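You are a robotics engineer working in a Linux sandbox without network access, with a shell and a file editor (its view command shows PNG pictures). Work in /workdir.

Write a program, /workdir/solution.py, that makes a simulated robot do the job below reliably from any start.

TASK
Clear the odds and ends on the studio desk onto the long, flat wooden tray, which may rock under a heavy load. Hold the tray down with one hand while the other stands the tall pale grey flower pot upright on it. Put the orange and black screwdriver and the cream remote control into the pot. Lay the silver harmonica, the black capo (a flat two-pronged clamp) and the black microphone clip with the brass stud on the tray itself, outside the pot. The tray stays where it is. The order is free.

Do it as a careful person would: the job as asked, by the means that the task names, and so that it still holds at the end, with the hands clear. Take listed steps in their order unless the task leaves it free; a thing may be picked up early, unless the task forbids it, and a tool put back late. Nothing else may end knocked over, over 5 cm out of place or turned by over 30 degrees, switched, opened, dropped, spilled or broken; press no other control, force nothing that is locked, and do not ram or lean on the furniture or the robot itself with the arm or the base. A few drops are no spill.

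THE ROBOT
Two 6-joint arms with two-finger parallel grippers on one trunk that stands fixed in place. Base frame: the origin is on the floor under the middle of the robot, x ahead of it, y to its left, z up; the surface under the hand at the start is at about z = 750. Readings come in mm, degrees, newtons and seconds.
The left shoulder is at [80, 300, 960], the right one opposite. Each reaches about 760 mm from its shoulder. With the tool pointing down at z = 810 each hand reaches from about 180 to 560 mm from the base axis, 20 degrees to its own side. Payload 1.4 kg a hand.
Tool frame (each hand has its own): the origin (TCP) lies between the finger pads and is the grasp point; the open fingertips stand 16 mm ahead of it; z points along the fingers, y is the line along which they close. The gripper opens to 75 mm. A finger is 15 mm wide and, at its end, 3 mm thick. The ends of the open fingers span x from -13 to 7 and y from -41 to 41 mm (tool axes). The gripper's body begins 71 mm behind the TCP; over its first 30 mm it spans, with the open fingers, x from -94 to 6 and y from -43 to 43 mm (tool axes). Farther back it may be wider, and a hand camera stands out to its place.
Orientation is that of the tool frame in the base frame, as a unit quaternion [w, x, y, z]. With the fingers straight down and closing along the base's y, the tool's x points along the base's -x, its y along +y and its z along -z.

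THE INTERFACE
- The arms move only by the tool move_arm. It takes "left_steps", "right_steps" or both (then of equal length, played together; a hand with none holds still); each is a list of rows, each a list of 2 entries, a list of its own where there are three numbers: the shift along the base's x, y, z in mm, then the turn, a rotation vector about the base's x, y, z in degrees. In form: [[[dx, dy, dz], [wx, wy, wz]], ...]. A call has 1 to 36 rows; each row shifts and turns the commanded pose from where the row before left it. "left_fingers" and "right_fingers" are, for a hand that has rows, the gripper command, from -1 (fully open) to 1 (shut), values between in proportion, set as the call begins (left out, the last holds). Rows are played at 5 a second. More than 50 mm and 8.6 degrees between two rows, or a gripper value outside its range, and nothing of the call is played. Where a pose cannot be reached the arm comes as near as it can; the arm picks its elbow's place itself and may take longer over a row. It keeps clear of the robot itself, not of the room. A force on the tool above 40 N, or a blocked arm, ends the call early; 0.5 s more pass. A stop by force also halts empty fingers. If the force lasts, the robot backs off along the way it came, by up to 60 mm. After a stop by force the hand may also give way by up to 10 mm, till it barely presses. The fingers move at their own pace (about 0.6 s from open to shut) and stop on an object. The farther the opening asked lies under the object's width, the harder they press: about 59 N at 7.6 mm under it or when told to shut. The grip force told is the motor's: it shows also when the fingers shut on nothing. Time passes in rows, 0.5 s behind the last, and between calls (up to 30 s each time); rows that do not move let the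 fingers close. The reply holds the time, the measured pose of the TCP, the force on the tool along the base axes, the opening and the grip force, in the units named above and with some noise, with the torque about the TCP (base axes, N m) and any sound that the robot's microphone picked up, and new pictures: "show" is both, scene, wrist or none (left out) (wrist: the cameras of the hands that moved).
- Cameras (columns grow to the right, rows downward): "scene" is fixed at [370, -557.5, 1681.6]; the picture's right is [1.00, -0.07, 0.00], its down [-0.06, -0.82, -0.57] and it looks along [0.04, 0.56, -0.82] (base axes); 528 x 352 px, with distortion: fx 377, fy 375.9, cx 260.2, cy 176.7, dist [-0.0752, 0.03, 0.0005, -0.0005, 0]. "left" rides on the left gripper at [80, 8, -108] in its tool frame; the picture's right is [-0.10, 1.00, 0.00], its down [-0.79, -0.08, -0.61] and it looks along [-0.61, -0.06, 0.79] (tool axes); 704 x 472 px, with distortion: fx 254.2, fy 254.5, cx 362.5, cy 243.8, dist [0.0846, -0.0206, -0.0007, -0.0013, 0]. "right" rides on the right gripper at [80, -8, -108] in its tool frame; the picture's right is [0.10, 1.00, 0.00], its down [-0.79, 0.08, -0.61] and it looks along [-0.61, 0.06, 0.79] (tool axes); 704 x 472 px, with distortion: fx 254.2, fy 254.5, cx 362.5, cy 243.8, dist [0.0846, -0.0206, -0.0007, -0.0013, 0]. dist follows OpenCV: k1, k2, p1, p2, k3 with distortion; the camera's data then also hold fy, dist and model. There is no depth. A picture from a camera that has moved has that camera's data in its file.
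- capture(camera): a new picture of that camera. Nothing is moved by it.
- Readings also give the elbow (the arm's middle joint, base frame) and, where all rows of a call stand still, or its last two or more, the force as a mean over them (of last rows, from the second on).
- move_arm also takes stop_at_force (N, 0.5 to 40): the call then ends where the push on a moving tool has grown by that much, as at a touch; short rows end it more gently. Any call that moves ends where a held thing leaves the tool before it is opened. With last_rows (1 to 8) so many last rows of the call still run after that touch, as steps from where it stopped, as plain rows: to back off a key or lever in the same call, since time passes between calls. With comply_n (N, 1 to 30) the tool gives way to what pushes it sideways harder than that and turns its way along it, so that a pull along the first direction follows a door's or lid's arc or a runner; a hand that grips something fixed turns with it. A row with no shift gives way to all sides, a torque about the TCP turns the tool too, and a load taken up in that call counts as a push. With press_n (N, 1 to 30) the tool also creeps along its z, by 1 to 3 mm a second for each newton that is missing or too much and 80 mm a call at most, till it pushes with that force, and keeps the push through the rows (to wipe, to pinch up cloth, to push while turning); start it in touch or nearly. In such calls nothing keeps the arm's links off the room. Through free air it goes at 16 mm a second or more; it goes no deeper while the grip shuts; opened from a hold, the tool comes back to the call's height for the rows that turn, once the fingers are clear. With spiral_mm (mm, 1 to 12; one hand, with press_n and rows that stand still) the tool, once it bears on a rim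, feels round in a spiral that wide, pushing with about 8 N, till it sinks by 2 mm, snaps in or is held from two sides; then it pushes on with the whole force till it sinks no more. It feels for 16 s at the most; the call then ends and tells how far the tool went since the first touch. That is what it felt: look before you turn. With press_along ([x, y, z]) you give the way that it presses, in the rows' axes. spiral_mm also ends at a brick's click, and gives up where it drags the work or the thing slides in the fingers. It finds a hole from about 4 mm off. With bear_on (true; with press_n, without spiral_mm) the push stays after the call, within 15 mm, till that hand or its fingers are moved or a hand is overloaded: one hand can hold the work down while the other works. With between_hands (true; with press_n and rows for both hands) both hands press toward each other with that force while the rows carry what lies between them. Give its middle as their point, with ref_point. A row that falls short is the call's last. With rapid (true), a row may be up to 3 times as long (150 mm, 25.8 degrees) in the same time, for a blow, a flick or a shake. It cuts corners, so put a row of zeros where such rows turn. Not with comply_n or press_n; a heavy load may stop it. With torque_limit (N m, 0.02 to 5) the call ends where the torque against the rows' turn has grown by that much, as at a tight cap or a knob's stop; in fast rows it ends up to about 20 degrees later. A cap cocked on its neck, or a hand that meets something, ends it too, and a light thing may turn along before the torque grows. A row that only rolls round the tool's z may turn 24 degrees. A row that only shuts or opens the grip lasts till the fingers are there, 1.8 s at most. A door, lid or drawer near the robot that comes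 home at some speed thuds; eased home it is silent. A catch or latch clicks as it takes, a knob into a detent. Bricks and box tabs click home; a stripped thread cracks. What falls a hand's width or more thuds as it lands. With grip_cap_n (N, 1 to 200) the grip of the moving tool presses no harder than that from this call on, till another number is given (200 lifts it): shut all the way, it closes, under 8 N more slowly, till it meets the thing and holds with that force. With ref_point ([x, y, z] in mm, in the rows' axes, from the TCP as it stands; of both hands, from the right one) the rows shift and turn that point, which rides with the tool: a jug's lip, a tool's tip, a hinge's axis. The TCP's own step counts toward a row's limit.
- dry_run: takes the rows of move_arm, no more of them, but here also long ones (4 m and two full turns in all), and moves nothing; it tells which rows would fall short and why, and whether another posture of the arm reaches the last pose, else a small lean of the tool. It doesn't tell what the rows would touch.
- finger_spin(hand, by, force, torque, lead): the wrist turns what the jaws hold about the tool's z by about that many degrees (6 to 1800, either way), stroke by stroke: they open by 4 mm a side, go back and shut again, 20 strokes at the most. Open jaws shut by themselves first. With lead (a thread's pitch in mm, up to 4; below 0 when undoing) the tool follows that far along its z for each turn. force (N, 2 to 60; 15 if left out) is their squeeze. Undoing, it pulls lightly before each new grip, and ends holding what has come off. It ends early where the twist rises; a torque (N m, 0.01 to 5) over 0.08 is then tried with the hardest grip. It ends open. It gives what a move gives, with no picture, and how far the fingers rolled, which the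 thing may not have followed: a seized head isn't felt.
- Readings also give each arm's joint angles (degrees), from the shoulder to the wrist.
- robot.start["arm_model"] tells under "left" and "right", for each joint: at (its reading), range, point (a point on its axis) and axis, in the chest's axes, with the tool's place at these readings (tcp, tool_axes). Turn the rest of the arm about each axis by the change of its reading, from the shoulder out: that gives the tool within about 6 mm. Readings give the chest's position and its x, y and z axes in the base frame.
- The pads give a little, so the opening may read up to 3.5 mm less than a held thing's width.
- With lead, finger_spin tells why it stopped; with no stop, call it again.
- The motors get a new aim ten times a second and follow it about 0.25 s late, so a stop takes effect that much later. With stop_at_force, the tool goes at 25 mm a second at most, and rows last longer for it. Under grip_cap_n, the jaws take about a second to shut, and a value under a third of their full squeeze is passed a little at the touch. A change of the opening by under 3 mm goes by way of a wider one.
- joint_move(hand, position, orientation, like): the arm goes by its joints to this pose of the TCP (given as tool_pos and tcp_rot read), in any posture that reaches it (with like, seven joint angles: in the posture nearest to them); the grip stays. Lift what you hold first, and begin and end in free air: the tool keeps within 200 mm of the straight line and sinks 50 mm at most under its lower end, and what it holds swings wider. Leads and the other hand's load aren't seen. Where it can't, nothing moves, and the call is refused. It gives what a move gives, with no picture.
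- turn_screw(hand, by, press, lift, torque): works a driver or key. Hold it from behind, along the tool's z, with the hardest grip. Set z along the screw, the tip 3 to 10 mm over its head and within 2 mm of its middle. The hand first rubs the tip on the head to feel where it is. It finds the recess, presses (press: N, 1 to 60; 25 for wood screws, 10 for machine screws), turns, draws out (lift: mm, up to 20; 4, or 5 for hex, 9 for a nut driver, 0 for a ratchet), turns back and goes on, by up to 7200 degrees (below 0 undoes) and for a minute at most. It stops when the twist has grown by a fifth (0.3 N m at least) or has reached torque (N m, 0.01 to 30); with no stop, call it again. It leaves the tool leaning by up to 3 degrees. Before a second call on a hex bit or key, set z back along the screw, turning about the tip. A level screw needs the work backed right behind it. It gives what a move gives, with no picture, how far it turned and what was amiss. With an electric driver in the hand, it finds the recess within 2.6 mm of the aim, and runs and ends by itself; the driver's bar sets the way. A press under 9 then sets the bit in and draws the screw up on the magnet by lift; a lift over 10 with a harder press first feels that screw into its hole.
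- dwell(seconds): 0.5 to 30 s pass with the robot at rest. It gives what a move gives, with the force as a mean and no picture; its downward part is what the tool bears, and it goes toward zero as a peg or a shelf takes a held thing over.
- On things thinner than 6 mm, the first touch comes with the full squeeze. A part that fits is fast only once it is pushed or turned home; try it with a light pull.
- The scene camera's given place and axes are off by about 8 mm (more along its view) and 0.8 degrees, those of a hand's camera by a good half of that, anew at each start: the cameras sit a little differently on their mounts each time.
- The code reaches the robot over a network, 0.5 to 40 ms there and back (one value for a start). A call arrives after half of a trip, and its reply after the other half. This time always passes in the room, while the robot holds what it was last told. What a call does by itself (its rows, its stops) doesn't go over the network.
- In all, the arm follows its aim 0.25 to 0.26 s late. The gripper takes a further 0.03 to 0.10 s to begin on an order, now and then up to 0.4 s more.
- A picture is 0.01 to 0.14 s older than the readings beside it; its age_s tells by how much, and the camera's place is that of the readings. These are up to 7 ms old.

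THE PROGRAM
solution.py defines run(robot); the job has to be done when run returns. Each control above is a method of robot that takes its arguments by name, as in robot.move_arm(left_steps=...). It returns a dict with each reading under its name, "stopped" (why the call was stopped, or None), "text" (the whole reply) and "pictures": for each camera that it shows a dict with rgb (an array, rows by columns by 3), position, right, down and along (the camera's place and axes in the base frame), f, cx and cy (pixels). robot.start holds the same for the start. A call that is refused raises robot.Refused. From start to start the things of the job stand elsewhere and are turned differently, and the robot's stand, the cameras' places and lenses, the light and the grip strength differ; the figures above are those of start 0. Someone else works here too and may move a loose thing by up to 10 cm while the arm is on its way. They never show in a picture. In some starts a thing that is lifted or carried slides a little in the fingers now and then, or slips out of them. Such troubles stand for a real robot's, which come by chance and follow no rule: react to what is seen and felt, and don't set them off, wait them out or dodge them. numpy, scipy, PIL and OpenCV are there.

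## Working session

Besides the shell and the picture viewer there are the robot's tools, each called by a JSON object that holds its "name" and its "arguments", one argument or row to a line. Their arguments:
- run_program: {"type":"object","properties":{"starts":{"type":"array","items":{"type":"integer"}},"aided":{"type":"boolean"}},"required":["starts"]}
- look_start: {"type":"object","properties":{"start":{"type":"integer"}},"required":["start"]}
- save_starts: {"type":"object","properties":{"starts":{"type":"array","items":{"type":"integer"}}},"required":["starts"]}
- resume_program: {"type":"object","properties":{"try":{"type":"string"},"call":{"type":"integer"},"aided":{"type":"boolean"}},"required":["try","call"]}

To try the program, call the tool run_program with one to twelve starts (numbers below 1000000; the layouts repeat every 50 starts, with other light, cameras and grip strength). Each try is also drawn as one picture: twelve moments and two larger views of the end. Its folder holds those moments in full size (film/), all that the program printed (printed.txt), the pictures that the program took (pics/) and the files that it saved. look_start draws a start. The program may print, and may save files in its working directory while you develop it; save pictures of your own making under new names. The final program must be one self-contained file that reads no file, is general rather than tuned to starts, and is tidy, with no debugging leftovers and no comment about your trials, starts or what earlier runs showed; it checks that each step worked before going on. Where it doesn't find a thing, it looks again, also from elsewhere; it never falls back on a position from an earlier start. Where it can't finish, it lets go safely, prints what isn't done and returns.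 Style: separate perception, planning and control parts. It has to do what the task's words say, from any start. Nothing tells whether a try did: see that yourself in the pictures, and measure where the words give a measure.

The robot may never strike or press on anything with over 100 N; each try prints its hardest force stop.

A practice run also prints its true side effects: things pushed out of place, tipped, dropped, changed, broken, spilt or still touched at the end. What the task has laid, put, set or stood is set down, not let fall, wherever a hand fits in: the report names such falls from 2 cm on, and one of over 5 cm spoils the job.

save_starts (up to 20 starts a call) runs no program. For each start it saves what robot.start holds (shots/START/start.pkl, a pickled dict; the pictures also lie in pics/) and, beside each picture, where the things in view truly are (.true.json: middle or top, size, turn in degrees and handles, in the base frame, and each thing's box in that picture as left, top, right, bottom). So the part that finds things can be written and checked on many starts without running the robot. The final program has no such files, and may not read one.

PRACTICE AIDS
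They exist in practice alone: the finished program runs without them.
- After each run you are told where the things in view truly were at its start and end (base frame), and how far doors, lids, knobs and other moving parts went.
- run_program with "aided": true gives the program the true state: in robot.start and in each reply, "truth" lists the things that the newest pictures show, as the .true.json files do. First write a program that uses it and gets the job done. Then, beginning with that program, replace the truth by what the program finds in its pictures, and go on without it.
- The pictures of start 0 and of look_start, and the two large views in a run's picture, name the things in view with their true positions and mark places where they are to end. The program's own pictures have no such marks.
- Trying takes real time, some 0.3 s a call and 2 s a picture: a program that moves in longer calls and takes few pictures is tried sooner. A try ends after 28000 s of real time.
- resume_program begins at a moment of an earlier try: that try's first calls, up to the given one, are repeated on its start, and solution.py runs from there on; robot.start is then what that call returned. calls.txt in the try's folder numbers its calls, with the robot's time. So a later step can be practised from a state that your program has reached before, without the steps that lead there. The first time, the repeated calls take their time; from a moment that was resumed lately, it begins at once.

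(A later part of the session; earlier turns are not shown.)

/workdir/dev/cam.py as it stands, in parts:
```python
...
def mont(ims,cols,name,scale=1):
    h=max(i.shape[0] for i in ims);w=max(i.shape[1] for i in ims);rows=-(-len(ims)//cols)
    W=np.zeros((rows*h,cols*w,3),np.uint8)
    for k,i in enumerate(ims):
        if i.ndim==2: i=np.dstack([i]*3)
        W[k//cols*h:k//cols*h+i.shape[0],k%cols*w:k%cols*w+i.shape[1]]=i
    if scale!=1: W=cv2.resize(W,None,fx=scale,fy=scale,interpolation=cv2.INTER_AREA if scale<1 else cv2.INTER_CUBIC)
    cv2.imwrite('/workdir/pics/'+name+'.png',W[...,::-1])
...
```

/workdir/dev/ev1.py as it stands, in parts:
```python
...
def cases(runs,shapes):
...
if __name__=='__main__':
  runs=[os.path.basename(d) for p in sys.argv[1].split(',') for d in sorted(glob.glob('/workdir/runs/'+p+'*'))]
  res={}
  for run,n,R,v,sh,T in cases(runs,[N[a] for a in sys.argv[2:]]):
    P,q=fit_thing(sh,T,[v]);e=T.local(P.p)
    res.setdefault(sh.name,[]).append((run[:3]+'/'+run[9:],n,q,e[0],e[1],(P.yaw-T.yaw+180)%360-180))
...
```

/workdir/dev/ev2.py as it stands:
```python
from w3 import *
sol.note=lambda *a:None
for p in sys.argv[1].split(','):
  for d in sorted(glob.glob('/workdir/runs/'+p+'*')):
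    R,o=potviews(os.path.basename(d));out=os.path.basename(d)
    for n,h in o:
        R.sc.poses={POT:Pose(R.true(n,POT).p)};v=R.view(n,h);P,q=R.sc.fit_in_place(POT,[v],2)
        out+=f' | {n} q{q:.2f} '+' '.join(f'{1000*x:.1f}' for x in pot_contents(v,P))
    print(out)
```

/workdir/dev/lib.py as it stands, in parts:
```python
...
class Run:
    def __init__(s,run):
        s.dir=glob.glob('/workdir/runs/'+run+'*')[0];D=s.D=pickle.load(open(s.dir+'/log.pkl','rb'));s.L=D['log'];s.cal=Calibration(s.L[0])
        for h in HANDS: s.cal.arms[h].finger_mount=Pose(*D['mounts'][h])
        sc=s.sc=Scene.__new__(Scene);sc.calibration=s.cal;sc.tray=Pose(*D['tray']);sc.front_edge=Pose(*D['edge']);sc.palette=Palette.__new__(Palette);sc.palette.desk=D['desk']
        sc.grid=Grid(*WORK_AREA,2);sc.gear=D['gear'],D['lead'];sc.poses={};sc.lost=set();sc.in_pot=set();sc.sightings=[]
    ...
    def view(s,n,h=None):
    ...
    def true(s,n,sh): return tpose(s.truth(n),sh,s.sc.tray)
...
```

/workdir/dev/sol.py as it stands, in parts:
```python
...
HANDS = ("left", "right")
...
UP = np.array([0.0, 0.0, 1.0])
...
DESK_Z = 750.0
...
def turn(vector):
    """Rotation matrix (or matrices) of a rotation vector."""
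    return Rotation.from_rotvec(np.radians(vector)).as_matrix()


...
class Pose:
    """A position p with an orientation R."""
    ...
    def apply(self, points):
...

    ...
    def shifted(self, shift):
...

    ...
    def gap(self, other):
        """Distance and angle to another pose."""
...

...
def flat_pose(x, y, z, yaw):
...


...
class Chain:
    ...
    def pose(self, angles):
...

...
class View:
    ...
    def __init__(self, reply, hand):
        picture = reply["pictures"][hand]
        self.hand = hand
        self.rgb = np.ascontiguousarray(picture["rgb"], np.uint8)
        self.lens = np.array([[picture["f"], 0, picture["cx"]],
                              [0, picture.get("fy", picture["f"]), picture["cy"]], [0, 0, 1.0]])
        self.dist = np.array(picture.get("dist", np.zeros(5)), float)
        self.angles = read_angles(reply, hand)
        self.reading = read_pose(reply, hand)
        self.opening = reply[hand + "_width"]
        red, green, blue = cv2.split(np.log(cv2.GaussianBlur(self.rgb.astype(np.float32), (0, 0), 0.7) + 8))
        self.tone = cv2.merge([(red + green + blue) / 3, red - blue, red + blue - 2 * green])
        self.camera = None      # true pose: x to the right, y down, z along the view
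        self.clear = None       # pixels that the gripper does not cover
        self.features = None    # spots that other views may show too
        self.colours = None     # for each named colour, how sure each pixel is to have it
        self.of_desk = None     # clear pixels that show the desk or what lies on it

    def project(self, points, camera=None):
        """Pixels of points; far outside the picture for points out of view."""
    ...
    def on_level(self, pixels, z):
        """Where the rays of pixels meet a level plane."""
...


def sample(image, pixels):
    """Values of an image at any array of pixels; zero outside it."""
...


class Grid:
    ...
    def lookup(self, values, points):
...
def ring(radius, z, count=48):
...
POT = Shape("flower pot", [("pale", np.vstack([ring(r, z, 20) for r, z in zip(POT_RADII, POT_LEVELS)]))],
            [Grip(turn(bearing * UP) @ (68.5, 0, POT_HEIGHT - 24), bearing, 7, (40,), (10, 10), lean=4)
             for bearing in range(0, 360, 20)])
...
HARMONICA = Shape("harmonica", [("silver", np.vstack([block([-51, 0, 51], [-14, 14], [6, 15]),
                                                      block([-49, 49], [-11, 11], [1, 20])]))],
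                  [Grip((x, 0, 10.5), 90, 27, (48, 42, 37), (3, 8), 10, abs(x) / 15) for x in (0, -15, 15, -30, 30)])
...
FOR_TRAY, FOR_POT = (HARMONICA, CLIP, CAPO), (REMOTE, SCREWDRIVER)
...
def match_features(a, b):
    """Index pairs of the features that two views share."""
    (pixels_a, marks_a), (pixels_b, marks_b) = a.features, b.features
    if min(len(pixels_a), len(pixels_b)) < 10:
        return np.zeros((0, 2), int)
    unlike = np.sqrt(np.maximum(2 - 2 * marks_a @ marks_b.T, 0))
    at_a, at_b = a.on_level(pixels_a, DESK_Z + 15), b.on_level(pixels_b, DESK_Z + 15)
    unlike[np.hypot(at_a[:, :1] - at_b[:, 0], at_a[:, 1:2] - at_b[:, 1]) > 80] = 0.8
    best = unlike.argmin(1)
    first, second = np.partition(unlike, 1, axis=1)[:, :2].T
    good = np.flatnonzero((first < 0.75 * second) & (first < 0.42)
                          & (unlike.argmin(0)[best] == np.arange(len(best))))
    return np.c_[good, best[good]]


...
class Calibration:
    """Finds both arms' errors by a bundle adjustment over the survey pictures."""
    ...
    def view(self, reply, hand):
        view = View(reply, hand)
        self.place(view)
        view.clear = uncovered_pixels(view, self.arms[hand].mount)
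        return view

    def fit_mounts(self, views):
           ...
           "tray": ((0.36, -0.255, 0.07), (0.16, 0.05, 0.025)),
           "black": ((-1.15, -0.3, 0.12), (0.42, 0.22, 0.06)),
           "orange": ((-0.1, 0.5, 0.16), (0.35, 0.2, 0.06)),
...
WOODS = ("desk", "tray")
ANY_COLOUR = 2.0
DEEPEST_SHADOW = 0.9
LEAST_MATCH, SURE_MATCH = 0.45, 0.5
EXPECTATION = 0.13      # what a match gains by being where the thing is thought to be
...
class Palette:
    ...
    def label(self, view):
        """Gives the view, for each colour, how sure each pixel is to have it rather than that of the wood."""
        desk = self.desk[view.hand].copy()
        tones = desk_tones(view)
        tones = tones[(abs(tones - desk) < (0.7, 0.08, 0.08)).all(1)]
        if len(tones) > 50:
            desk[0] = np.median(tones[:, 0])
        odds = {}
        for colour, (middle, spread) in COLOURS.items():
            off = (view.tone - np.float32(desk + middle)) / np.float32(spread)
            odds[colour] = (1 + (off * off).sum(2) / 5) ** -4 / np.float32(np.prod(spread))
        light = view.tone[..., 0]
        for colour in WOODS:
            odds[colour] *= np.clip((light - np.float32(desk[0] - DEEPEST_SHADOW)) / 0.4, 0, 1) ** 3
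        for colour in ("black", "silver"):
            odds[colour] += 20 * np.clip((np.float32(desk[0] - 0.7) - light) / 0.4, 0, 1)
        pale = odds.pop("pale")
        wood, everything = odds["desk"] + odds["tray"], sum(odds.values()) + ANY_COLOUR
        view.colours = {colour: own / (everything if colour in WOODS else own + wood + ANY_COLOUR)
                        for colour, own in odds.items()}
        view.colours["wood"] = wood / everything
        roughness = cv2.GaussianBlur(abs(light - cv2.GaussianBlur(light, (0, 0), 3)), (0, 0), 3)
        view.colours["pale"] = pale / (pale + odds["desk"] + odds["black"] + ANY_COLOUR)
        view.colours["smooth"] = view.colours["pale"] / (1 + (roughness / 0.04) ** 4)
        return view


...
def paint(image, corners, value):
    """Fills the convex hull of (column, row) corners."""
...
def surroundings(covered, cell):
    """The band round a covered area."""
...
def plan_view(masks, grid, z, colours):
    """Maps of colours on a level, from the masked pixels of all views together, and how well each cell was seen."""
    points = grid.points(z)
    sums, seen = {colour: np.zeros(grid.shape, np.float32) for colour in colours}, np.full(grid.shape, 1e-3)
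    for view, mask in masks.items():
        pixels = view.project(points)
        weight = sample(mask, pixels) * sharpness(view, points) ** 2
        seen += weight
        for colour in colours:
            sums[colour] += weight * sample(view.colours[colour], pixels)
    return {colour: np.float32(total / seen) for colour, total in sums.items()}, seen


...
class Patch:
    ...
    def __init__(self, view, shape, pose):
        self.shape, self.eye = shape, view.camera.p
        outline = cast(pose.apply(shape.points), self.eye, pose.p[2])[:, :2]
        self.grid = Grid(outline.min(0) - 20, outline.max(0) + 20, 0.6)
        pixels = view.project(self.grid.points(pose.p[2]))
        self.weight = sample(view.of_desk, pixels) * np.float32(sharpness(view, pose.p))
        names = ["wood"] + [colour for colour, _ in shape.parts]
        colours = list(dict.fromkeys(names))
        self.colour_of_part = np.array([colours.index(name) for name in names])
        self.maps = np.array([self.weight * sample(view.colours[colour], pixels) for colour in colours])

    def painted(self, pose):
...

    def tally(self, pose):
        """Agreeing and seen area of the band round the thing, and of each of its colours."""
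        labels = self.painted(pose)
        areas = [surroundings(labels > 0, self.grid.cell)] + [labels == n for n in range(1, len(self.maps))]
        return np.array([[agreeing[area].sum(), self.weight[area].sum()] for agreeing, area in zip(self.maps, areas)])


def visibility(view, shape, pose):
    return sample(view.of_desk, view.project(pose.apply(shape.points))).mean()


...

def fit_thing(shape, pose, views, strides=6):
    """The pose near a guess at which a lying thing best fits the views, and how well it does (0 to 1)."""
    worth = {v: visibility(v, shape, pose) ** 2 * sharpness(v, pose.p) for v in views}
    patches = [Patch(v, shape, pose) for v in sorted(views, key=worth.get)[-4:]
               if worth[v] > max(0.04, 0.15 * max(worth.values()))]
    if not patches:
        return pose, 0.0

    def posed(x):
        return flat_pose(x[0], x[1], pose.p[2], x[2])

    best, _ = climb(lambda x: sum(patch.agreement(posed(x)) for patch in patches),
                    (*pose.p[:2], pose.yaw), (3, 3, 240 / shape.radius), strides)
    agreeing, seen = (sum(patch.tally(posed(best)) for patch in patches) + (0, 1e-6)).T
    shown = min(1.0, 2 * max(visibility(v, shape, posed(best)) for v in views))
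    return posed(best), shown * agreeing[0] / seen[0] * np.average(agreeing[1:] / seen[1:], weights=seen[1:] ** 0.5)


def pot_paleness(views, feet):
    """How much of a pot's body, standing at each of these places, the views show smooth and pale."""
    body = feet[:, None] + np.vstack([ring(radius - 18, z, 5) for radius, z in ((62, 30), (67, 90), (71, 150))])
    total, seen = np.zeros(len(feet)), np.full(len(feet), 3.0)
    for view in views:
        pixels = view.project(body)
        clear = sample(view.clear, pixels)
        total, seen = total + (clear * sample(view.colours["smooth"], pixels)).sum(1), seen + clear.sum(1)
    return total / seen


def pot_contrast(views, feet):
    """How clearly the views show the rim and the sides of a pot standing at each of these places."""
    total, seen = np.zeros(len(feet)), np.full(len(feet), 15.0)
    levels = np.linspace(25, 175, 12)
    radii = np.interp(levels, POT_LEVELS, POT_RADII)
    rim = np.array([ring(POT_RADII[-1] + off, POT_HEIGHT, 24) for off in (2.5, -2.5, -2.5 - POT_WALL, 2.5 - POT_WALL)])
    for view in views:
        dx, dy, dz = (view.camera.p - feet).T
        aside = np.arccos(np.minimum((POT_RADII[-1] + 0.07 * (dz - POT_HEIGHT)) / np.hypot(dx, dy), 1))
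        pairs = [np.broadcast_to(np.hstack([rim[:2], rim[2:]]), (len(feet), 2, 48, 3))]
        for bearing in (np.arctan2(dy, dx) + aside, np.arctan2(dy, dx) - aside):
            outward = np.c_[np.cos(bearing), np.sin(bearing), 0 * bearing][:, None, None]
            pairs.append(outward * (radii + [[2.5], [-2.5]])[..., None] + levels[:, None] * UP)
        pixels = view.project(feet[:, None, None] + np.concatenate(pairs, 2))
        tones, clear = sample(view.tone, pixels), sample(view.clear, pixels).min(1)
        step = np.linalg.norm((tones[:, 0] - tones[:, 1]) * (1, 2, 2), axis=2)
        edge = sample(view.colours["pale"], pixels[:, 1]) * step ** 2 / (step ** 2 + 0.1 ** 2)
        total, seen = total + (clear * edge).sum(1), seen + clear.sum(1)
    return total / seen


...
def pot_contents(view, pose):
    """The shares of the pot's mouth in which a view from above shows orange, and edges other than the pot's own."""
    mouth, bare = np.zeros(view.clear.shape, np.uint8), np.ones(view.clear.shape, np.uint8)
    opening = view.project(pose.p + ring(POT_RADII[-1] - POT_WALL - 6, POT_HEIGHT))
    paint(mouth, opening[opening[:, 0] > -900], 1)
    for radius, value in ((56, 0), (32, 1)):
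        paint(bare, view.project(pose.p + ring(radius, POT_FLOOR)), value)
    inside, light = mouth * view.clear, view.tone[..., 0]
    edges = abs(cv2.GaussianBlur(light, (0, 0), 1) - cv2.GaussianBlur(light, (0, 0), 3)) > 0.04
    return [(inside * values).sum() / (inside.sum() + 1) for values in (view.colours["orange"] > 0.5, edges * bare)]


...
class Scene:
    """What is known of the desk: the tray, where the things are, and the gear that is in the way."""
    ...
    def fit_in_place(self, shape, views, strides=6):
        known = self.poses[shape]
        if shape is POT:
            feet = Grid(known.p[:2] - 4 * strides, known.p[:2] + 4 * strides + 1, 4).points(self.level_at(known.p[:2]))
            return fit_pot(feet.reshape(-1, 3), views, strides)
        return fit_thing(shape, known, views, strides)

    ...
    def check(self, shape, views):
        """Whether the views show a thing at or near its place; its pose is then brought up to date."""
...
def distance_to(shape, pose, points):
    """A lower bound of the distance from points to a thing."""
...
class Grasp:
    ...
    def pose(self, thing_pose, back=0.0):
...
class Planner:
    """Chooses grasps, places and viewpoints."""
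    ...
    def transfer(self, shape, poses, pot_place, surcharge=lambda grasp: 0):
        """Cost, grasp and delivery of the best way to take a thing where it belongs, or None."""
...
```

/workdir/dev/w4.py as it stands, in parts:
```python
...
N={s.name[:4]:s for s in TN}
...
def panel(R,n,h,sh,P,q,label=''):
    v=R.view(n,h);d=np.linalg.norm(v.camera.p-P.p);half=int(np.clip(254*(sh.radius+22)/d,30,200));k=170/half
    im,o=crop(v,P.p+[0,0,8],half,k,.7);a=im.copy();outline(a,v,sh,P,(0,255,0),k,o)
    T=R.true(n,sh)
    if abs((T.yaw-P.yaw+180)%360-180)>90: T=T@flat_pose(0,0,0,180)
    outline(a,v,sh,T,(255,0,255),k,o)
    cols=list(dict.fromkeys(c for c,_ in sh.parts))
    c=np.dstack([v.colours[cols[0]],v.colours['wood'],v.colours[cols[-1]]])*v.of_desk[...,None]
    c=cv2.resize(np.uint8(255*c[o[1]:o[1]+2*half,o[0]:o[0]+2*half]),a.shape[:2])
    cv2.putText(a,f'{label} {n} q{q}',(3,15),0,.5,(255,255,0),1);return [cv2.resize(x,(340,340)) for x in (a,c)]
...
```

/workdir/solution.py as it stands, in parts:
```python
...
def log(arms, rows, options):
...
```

```bash
cd /workdir && sed -i "s#for d in sorted(glob.glob('/workdir/runs/'+p+'\*'))\]#for d in sorted(glob.glob('/workdir/runs/'+p+'*')) if os.path.exists(d+'/log.pkl')]#" dev/ev1.py && python - <<'E'
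from dev.ed import sub
sub('/workdir/dev/lib.py',"s.dir=glob.glob('/workdir/runs/'+run+'*')[0]","s.dir=sorted(glob.glob('/workdir/runs/'+run+'*'))[0]")
sub('/workdir/dev/ev2.py',"    R,o=potviews","    if not os.path.exists(d+'/log.pkl'): continue\n    R,o=potviews")
E
cp -r src dev/src_014
time python dev/ev1.py 012,013,014 capo harm micr scre remo 2>&1 | tail -40
cat > dev/sv.py <<'E'
"""survey replay: errors of the first fits, memory, plans"""
from lib import *
import resource
sol.note=lambda *a:None
def survey(run):
    R=Run(run);cal=Calibration(R.L[0]);views=[cal.view(R.L[n],h) for n in range(8) for h in HANDS];Q={}
    sol.seen=lambda sc,sh,P,q:Q.__setitem__(sh,(P,q))
    t=time.process_time();sc=Scene(cal,views);R.sc=sc;out=f'{run} {time.process_time()-t:.0f}s'
    for sh,(P,q) in Q.items():
        T=R.true(7,sh);out+=f' {sh.name[:4]} {q:.2f}({P.p[0]-T.p[0]:.0f},{P.p[1]-T.p[1]:.0f})'
    return R,sc,out
if __name__=='__main__':
  for p in sys.argv[1].split(','):
    for d in sorted(glob.glob('/workdir/runs/'+p+'*')):
        if not os.path.exists(d+'/log.pkl'): continue
        R,sc,out=survey(os.path.basename(d));pl=Planner(sc);place=sc.tray.apply([30,20,8])
        for sh in FOR_TRAY:
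            plan=sh in sc.poses and pl.transfer(sh,sc.poses,place);out+=f' | {plan[0]:.1f}/{plan[1].opening:.0f}' if plan else ' | none'
        print(out,resource.getrusage(resource.RUSAGE_SELF).ru_maxrss//1024,'MB',flush=True);del R,sc,pl
E
python dev/sv.py 014_start10; du -sh runs/014_start10/log.pkl
```

```text
harmonica 27 mean [ 0.69  0.38  1.27 -0.36] sd [0.11 2.01 1.62 1.35] min [ 0.5  -1.91 -2.39 -2.27] max [0.82 5.6  4.38 2.27]
   worst [('013/1', 25, 0.5), ('014/10', 185, 0.52), ('014/10', 195, 0.52), ('014/10', 180, 0.53)] [('013/2', 11, 6, -1), ('014/10', 19, -2, 4), ('014/10', 14, -2, 4), ('013/2', 10, 4, 1)]
microphone clip 32 mean [ 0.74  0.22  0.49 -0.32] sd [0.11 1.47 1.12 0.72] min [ 0.33 -1.88 -1.87 -2.4 ] max [0.83 4.49 2.64 0.8 ]
   worst [('014/9', 43, 0.33), ('013/5', 43, 0.4), ('013/4', 42, 0.59), ('014/10', 57, 0.66)] [('013/1', 44, 4, -1), ('014/3', 157, 3, -1), ('014/6', 45, 3, -1), ('013/2', 30, 1, 3)]
capo 33 mean [ 0.62 -1.23  0.53  0.2 ] sd [0.13 1.57 2.65 0.87] min [ 0.15 -4.49 -4.18 -2.02] max [0.8  1.51 9.36 1.34]
   worst [('014/3', 65, 0.15), ('014/3', 51, 0.39), ('013/1', 64, 0.44), ('013/1', 48, 0.46)] [('013/2', 63, -2, 9), ('014/3', 65, -4, 2), ('013/4', 61, -4, 2), ('013/1', 151, -2, -4)]
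remote control 14 mean [0.88 0.51 0.45 0.22] sd [0.02 1.18 1.63 0.55] min [ 0.85 -1.34 -2.05 -0.52] max [0.92 2.17 2.71 1.04]
   worst [('013/1', 103, 0.85), ('013/4', 99, 0.86), ('013/2', 101, 0.86), ('014/3', 112, 0.86)] [('013/4', 98, -1, 3), ('013/4', 99, -1, 3), ('014/6', 109, 1, 2), ('013/5', 101, 2, -2)]
screwdriver 18 mean [ 0.82 -2.41  0.87 -0.13] sd [0.12 8.53 2.42 1.63] min [  0.38 -37.16  -2.92  -1.74] max [0.88 1.31 7.46 6.1 ]
   worst [('014/9', 149, 0.38), ('014/9', 144, 0.64), ('013/2', 123, 0.83), ('014/9', 130, 0.83)] [('014/9', 149, -37, 7), ('014/9', 144, -3, 5), ('014/9', 130, -3, -1), ('014/3', 135, 1, -3)]
014_start10 32s flow 0.74(2,1) scre 0.79(-2,1) remo 0.90(1,-1) harm 0.60(5,1) capo 0.76(-1,-1) micr 0.75(0,0) | none | 2.9/73 | 5.3/75 875 MB
90M	runs/014_start10/log.pkl
real	0m17.378s
user	0m16.845s
sys	0m0.447s
```

```bash
cd /workdir && cat > dev/w7.py <<'E'
"""run:name:call ... : refit from the truth and draw"""
from w4 import *
ims=[];cacheR={}
for a in sys.argv[1:]:
    run,name,*calls=a.split(':');R=Run(run);sh=N[name]
    for c in calls:
        h={'l':'left','r':'right'}.get(c[-1]);n=int(c.rstrip('lr'))
        R.sc.poses={POT:Pose(R.true(n,POT).p)};v=R.view(n,h);T=R.true(n,sh)
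        P,q=max((fit_thing(sh,T@flat_pose(0,0,0,f),[v]) for f in (0,180)),key=lambda x:x[1])
        ims+=panel(R,n,v.hand,sh,P,round(float(q),2),run)
mont(ims,4,'a',1)
E
python dev/w7.py 014_start3:capo:65:51 014_start9:micr:43 013_start5:micr:43 013_start2:capo:63 014_start9:scre:149
```

```text
(no output)
```

View /workdir/pics/a.png

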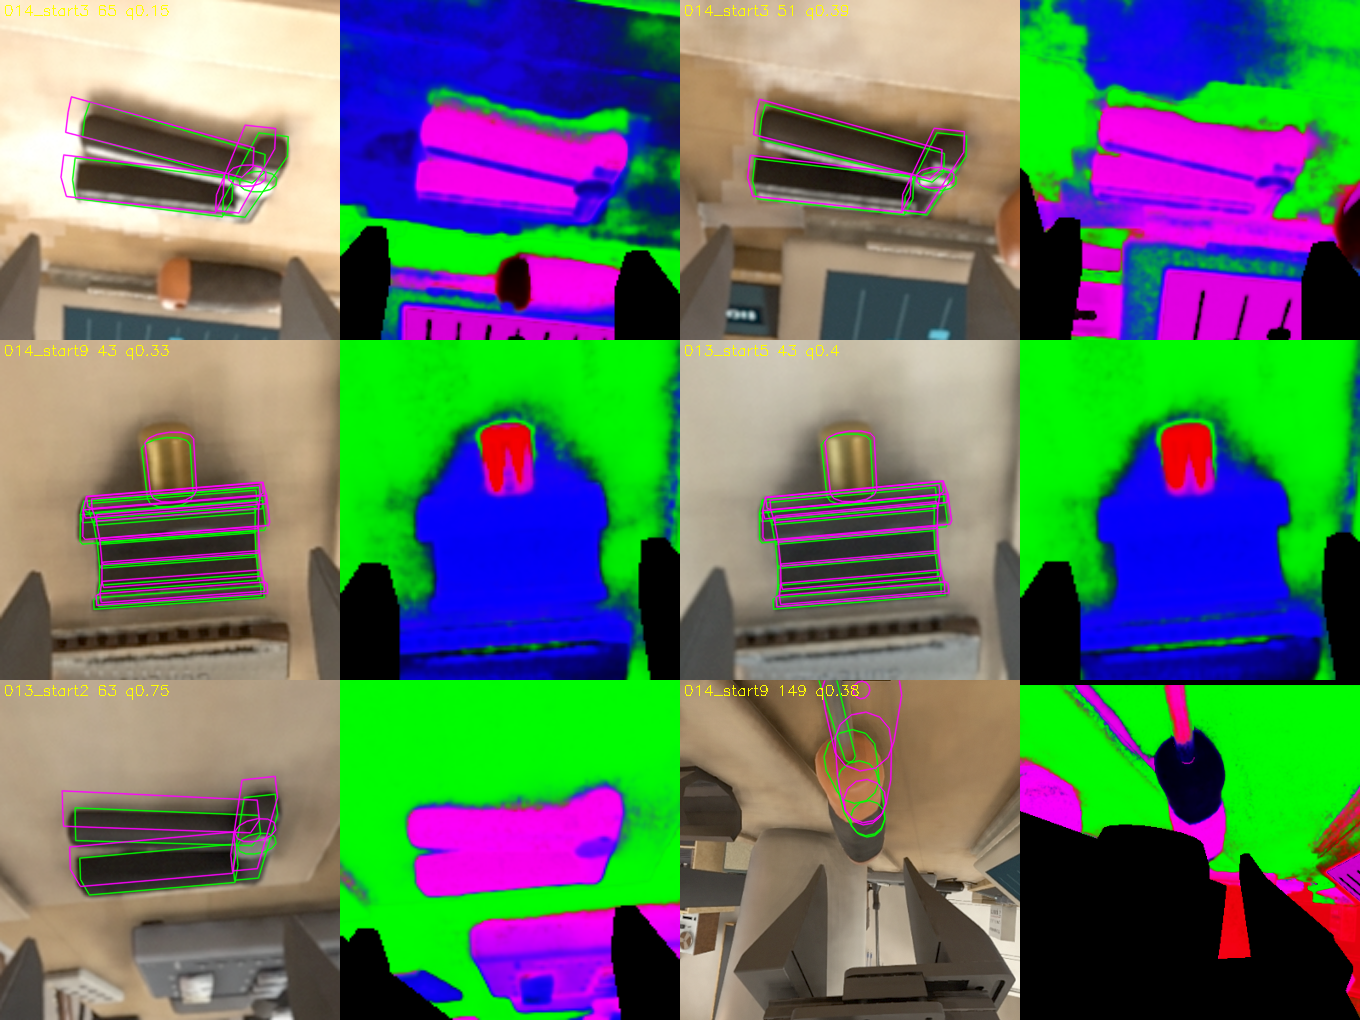

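```bash
cd /workdir && python - <<'E'
from dev.ed import sub
sub('a','''        self.colours = None     # for each named colour, how sure each pixel is to have it
        self.of_desk = None     # clear pixels that show the desk or what lies on it
''','''        self.colours = None     # for each named colour, how sure (0 to 255) each pixel is to have it
        self.of_desk = None     # clear pixels that show the desk or what lies on it

    def colour(self, name, pixels):
        return sample(self.colours[name], pixels) / np.float32(255)
''')
sub('b','''    at_a, at_b = a.on_level(pixels_a, DESK_Z + 15), b.on_level(pixels_b, DESK_Z + 15)
''','''    at_a, at_b = np.float32(a.on_level(pixels_a, DESK_Z + 15)), np.float32(b.on_level(pixels_b, DESK_Z + 15))
''')
sub('c','''           "black": ((-1.15''','''           "shade": ((-0.8, -0.08, 0.035), (0.22, 0.07, 0.028)),
           "black": ((-1.15''',
('''        pale = odds.pop("pale")''','''        return view
'''),'''        pale, shade = odds.pop("pale"), odds.pop("shade")
        wood, everything = odds["desk"] + odds["tray"], sum(odds.values()) + ANY_COLOUR
        sure = {colour: own / (everything if colour in WOODS else own + wood + ANY_COLOUR)
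                for colour, own in odds.items()}
        sure["wood"] = wood / everything
        for colour, share in IN_SHADE.items():
            sure[colour] += (share - sure[colour]) * shade / (shade + everything)
        roughness = cv2.GaussianBlur(abs(light - cv2.GaussianBlur(light, (0, 0), 3)), (0, 0), 3)
        sure["pale"] = pale / (pale + odds["desk"] + odds["black"] + ANY_COLOUR)
        sure["smooth"] = sure["pale"] / (1 + (roughness / 0.04) ** 4)
        view.colours = {colour: np.uint8(255 * values + 0.5) for colour, values in sure.items()}
''',
'''ANY_COLOUR = 2.0
''','''# Dark brown is the desk in deep shade, or a black thing that mirrors it.
IN_SHADE = {"desk": 0.9, "wood": 0.6, "black": 0.5, "silver": 0.1}
ANY_COLOUR = 2.0
''',
'''weight * sample(view.colours[colour], pixels)
''','''weight * view.colour(colour, pixels)
''',
'''self.weight * sample(view.colours[colour], pixels) for colour in colours])
''','''self.weight * view.colour(colour, pixels) for colour in colours])
''',
'sample(view.colours["smooth"], pixels)','view.colour("smooth", pixels)',
'sample(view.colours["pale"], pixels[:, 1])','view.colour("pale", pixels[:, 1])',
'view.colours["orange"] > 0.5','view.colours["orange"] > 127',
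('''    def tally(self, pose):''','''

def visibility'''),'''    def tally(self, pose, lenient):
        """Agreeing and seen area of the band round the thing, and of each of its colours.

        The band should show wood; if lenient, anything but the thing's main colour counts nearly as much.
        """
        labels, maps = self.painted(pose), list(self.maps)
        areas = [surroundings(labels > 0, self.grid.cell)] + [labels == n for n in range(1, len(maps))]
        if lenient:
            main = maps[1 + np.argmax([area.sum() for area in areas[1:]])]
            maps[0] = np.maximum(maps[0], 0.75 * (self.weight - main))
        return np.array([[agreeing[area].sum(), self.weight[area].sum()] for agreeing, area in zip(maps, areas)])
''',
'def fit_thing(shape, pose, views, strides=6):','def fit_thing(shape, pose, views, strides=6, lenient=False):',
'patch.tally(posed(best))','patch.tally(posed(best), lenient)',
'return fit_thing(shape, known, views, strides)','return fit_thing(shape, known, views, strides, lenient=True)')
sub('/workdir/dev/w4.py',"v.colours[cols[-1]]])*v.of_desk[...,None]","v.colours[cols[-1]]])/255*v.of_desk[...,None]")
sub('/workdir/dev/ev1.py',"fit_thing(sh,T,[v])","fit_thing(sh,T,[v],lenient=True)")
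E
python dev/ev1.py 012,013,014 capo harm micr scre remo 2>&1 | tail -40; python dev/sv.py 014_start10
```

```text
harmonica 27 mean [ 0.73  0.4   1.13 -0.08] sd [0.06 2.15 1.42 0.98] min [ 0.52 -2.48 -2.42 -1.13] max [0.81 5.   3.6  2.27]
   worst [('013/1', 25, 0.52), ('013/1', 10, 0.61), ('013/2', 11, 0.63), ('013/2', 26, 0.67)] [('013/2', 10, 5, 1), ('013/2', 11, 5, 0), ('013/1', 25, 4, -1), ('014/10', 19, -2, 4)]
microphone clip 32 mean [ 0.74  0.19  0.44 -0.62] sd [0.08 1.48 1.08 0.86] min [ 0.45 -2.27 -1.87 -2.4 ] max [0.81 4.49 2.45 0.8 ]
   worst [('014/9', 43, 0.45), ('013/5', 43, 0.48), ('013/4', 42, 0.62), ('014/10', 57, 0.69)] [('013/1', 44, 4, -1), ('014/3', 157, 3, -1), ('014/6', 45, 3, -1), ('012/0', 40, 1, 2)]
capo 33 mean [ 0.68 -1.3   1.03  0.26] sd [0.08 1.56 2.87 0.74] min [ 0.47 -4.85 -4.18 -1.34] max [0.8  1.14 9.74 2.02]
   worst [('014/3', 51, 0.47), ('014/3', 65, 0.52), ('013/1', 48, 0.53), ('013/1', 49, 0.55)] [('013/2', 63, -1, 10), ('014/3', 65, -5, 4), ('013/2', 49, -1, 5), ('013/4', 61, -4, 2)]
remote control 14 mean [0.87 0.67 0.45 0.15] sd [0.01 1.22 1.53 0.46] min [ 0.85 -1.36 -2.05 -0.52] max [0.9  2.17 2.34 1.04]
   worst [('013/4', 99, 0.85), ('014/3', 112, 0.85), ('014/6', 109, 0.86), ('012/0', 92, 0.86)] [('014/6', 109, 2, 2), ('013/4', 98, -1, 2), ('013/4', 99, -1, 2), ('013/5', 101, 2, -2)]
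screwdriver 18 mean [ 0.8  -2.41  0.94 -0.21] sd [0.08 8.53 2.36 1.61] min [  0.53 -37.16  -2.92  -1.16] max [0.86 1.31 7.46 6.1 ]
   worst [('014/9', 149, 0.53), ('014/9', 144, 0.65), ('013/2', 123, 0.8), ('013/2', 122, 0.8)] [('014/9', 149, -37, 7), ('014/9', 144, -3, 5), ('014/9', 130, -3, -1), ('014/3', 135, 1, -3)]
014_start10 30s flow 0.74(2,1) scre 0.76(-2,1) remo 0.86(1,-1) harm 0.66(4,1) capo 0.74(-1,-1) micr 0.73(-0,1) | 7.0/42 | 2.9/73 | 5.3/75 711 MB
```

```bash
cd /workdir && cat > dev/ev3.py <<'E'
"""a thing believed at a wrong place: how often does check() take a false fit?"""
from ev1 import *
rng=np.random.default_rng(0)
runs=[os.path.basename(d) for p in sys.argv[1].split(',') for d in sorted(glob.glob('/workdir/runs/'+p+'*')) if os.path.exists(d+'/log.pkl')]
res={}
for run,n,R,v,sh,T in cases(runs,[N[a] for a in sys.argv[2:]]):
    for k in range(12):
        W=T.shifted(turn(rng.uniform(0,360)*UP)@[rng.uniform(20,100),0,0])
        pts=W.apply(sh.outline)
        if visibility(v,sh,W)<.7 or R.sc.grid.lookup(R.sc.gear[0],pts).min()<3: continue
        if any(distance_to(o,P,pts+5*UP).min()<5 for o,P in R.sc.poses.items() if o is not sh): continue
        P,q=fit_thing(sh,W,[v],lenient=True)
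        if P.gap(T)[0]>9: res.setdefault(sh.name,[]).append((round(float(q),2),run[:3]+'/'+run[9:],n,round(P.gap(T)[0]),round(P.gap(W)[0])))
for k,r in res.items(): print(k,len(r),sorted(r)[::-1][:7])
E
python dev/ev3.py 012,013,014 capo harm micr remo scre; python dev/w7.py 014_start10:harm:14:185 013_start1:harm:25 013_start2:harm:11 014_start3:harm:11 014_start6:harm:11
```

```text
harmonica 70 [(0.81, '014/3', 157, 11, 34), (0.78, '013/2', 26, 9, 36), (0.76, '013/5', 10, 14, 34), (0.75, '014/6', 155, 12, 44), (0.75, '014/3', 157, 17, 46), (0.7, '014/9', 24, 10, 35), (0.67, '013/5', 151, 13, 35)]
microphone clip 89 [(0.6, '013/5', 28, 10, 38), (0.55, '013/4', 28, 10, 48), (0.55, '013/1', 29, 10, 45), (0.53, '013/1', 44, 15, 46), (0.52, '013/2', 29, 12, 32), (0.5, '013/5', 46, 9, 42), (0.47, '014/10', 201, 10, 34)]
capo 171 [(0.78, '013/2', 63, 10, 29), (0.66, '014/9', 63, 10, 35), (0.66, '014/10', 77, 10, 34), (0.64, '013/1', 49, 11, 40), (0.6, '013/5', 154, 12, 35), (0.59, '013/2', 63, 14, 39), (0.58, '013/4', 61, 9, 37)]
screwdriver 23 [(0.67, '014/9', 130, 11, 35), (0.66, '013/1', 125, 10, 36), (0.61, '014/9', 130, 14, 35), (0.59, '014/9', 149, 59, 32), (0.55, '014/10', 145, 13, 35), (0.53, '014/9', 149, 69, 25), (0.51, '013/1', 124, 14, 35)]
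remote control 11 [(0.8, '014/10', 122, 9, 43), (0.77, '013/2', 101, 12, 34), (0.75, '013/4', 99, 13, 39), (0.74, '013/4', 98, 15, 34), (0.68, '014/3', 112, 18, 36), (0.58, '013/5', 102, 90, 40), (0.56, '013/4', 98, 38, 34)]
```

View /workdir/pics/a.png

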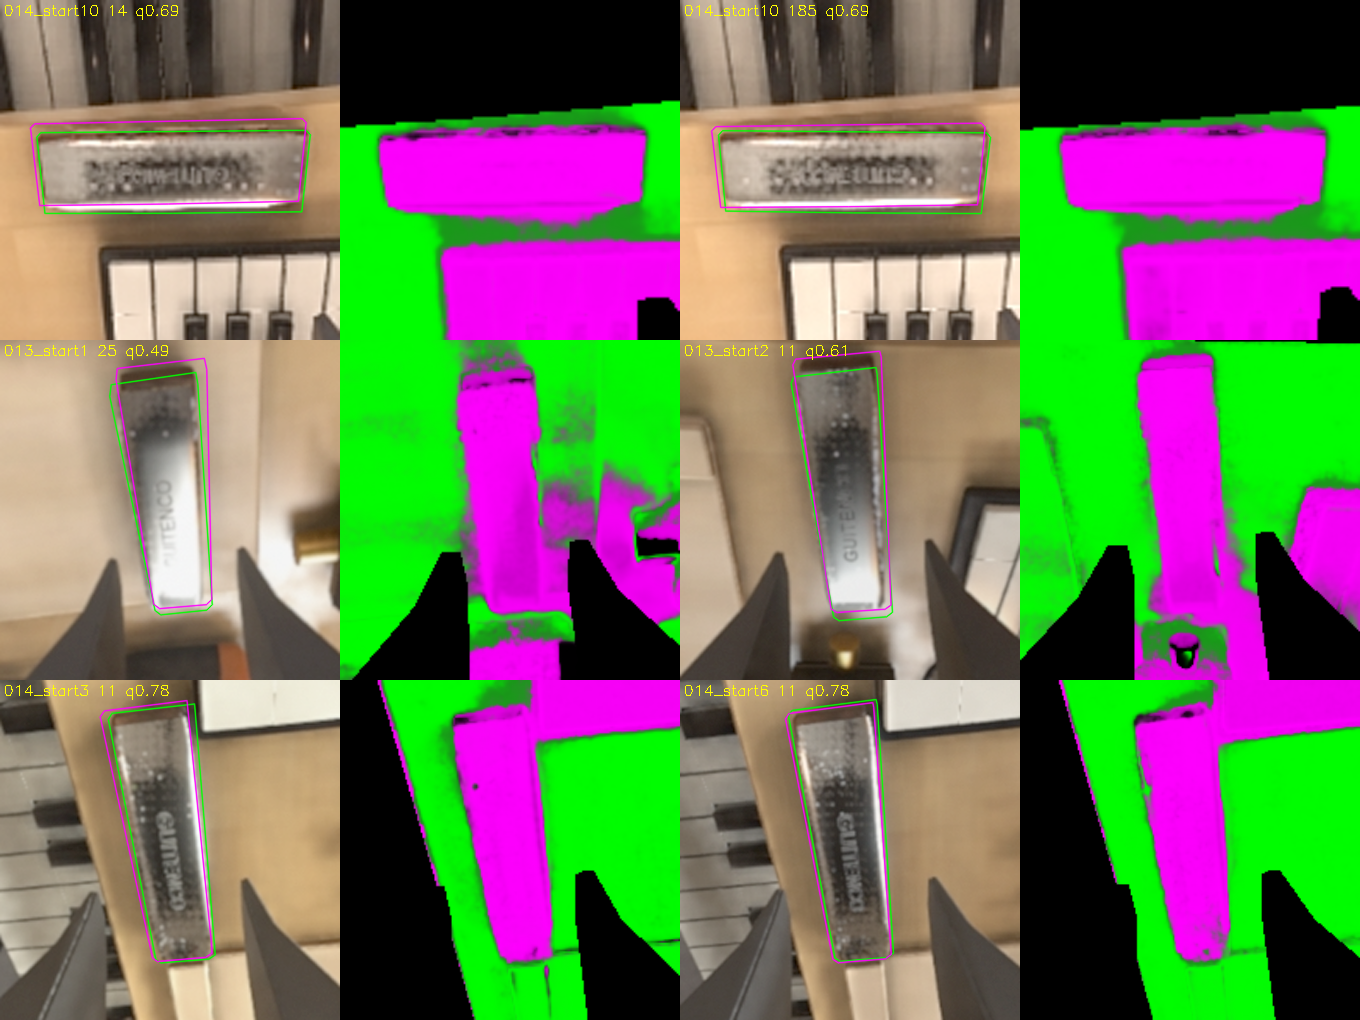

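```bash
cd /workdir && python - <<'E'
from dev.ed import sub
sub('c','''        pose, match = self.fit_in_place(shape, views)
        fits = [(pose, match + EXPECTATION)]
''','''        pose, match = self.fit_in_place(shape, views)
        match *= pose.gap(self.poses[shape])[0] < 20
        fits = [(pose, match + EXPECTATION)]
''')
E
cat > dev/mem.py <<'E'
from sv import *
import tracemalloc
tracemalloc.start()
P={}
def wrap(o,n):
    f=getattr(o,n)
    def g(*a,**k):
        c=tracemalloc.get_traced_memory()[0];tracemalloc.reset_peak();t=time.process_time();r=f(*a,**k);p=tracemalloc.get_traced_memory()[1]
        x=P.setdefault(n,[0,0,0,0]);x[0]=max(x[0],(p-c)>>20);x[1]=max(x[1],c>>20);x[2]+=time.process_time()-t;x[3]+=1;return r
    setattr(o,n,g)
for n in 'fit_mount match_features desk_features feature_products likely_poses fit_pot fit_thing find_front_edge'.split(): wrap(sol,n)
wrap(Palette,'label');wrap(Room,'slack_in');wrap(Scene,'gear_distances');wrap(Scene,'prepare')
R,sc,out=survey('014_start10');Planner(sc).transfer(HARMONICA,sc.poses,sc.tray.apply([30,20,8]))
for k,v in P.items(): print(k,v)
E
python dev/mem.py; python dev/ev2.py 012,013,014
```

```text
fit_mount [337, 177, 1.150065008, 2]
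desk_features [196, 234, 13.193328114000003, 32]
match_features [22, 234, 2.5025303409999964, 240]
feature_products [7, 243, 0.11311654600000232, 40]
label [37, 226, 1.4271012009999993, 16]
likely_poses [26, 260, 10.200426102999998, 6]
find_front_edge [10, 234, 0.41983210900000145, 1]
prepare [22, 257, 0.47374569599999816, 6]
fit_pot [60, 258, 1.3004687490000002, 1]
fit_thing [15, 260, 3.002854766000006, 20]
gear_distances [48, 260, 0.340499850999997, 6]
slack_in [23, 265, 0.38058595699999387, 20]
012_start0
013_start1 | 119 q0.58 0.0 71.9 | 121 q0.58 0.0 75.9 | 143 q0.55 42.6 163.0 | 146 q0.60 18.6 156.7
013_start2 | 119 q0.62 0.0 64.8 | 142 q0.72 35.8 155.1
013_start4 | 116 q0.58 0.0 62.0 | 137 q0.57 76.8 165.5
013_start5 | 119 q0.69 0.0 63.7 | 121 q0.69 0.0 64.2 | 143 q0.70 30.0 138.6
014_start10 | 111 q0.67 0.0 3.7 | 113 q0.67 0.0 3.9 | 115 q0.67 0.0 3.7 | 117 q0.67 0.0 3.7 | 138 q0.74 0.0 60.9 | 140 q0.75 0.0 60.6 | 167 q0.75 66.8 153.3 | 169 q0.75 67.2 151.5 | 198 q0.76 70.5 158.0
014_start3 | 102 q0.54 0.0 25.8 | 104 q0.55 0.0 26.1 | 106 q0.55 0.0 26.5 | 108 q0.53 0.0 28.8 | 128 q0.72 0.0 58.9 | 130 q0.72 0.0 58.0 | 152 q0.64 57.2 149.8 | 154 q0.61 58.8 151.2
014_start6 | 99 q0.48 0.0 17.7 | 101 q0.55 0.0 19.6 | 103 q0.45 0.0 20.4 | 105 q0.51 0.0 15.6 | 126 q0.68 0.0 75.4 | 128 q0.68 0.0 74.0 | 150 q0.67 57.8 167.6 | 152 q0.66 59.9 177.3
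014_start9 | 97 q0.50 0.0 0.4 | 99 q0.50 0.0 0.4 | 101 q0.45 0.0 1.1 | 103 q0.50 0.0 0.4 | 123 q0.55 0.0 38.9 | 125 q0.56 0.0 39.3 | 168 q0.67 44.5 64.0 | 170 q0.74 41.1 64.0
```

```bash
cd /workdir && cat dev/w3.py; cat > dev/w8.py <<'E'
from lib import *
ims=[]
for a in sys.argv[1:]:
    run,*calls=a.split(':');R=Run(run)
    for c in calls:
        n=int(c);R.sc.poses={POT:Pose(R.true(n,POT).p)};v=R.view(n);P,q=R.sc.fit_in_place(POT,[v],2)
        im=v.rgb.copy();light=v.tone[...,0]
        e=abs(cv2.GaussianBlur(light,(0,0),1)-cv2.GaussianBlur(light,(0,0),3))>.04
        m=np.zeros(e.shape,np.uint8);o=v.project(P.p+ring(61,185));paint(m,o[o[:,0]>-900],1)
        im[e&(m>0)&(v.clear>0)]=(255,0,0)
        for r,z in ((73,185),(46,9)):
            for u in v.project(P.p+ring(r,z)): cv2.circle(im,tuple(np.int32(u)),1,(0,255,0),-1)
        cv2.putText(im,f'{run} {n} {q:.2f} {np.round(pot_contents(v,P),3).tolist()}',(135,20),0,.55,(255,255,0),2);ims.append(im[:380,130:580])
mont(ims,3,'a',1)
E
python dev/w8.py 014_start3:108:128 014_start6:103:126 014_start9:101:123
```

```text
from lib import *
import re
def potviews(run):
    R=Run(run);out=[]
    txt=open(R.dir+'/notes.txt').read()
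    for n,r in enumerate(R.L):
        if n>60 and r.get('pictures'):
            h=list(r['pictures'])[0];P=R.tool(n,h)
            if P.p[2]>970 and r[h+'_width']>70 and abs(P.p[1])<200: out.append((n,h))
    return R,out
if __name__=='__main__':
  ims=[]
  for run in sys.argv[1:]:
    R,o=potviews(run)
    for n,h in o[:2]:
        v=R.view(n,h);P=R.true(n,POT);im,_=crop(v,P.p+[0,0,120],150,1.2,1);cv2.putText(im,f'{run} {n}',(5,20),0,.6,(0,255,0),1);ims.append(im)
  mont(ims,4,'a',1)
```

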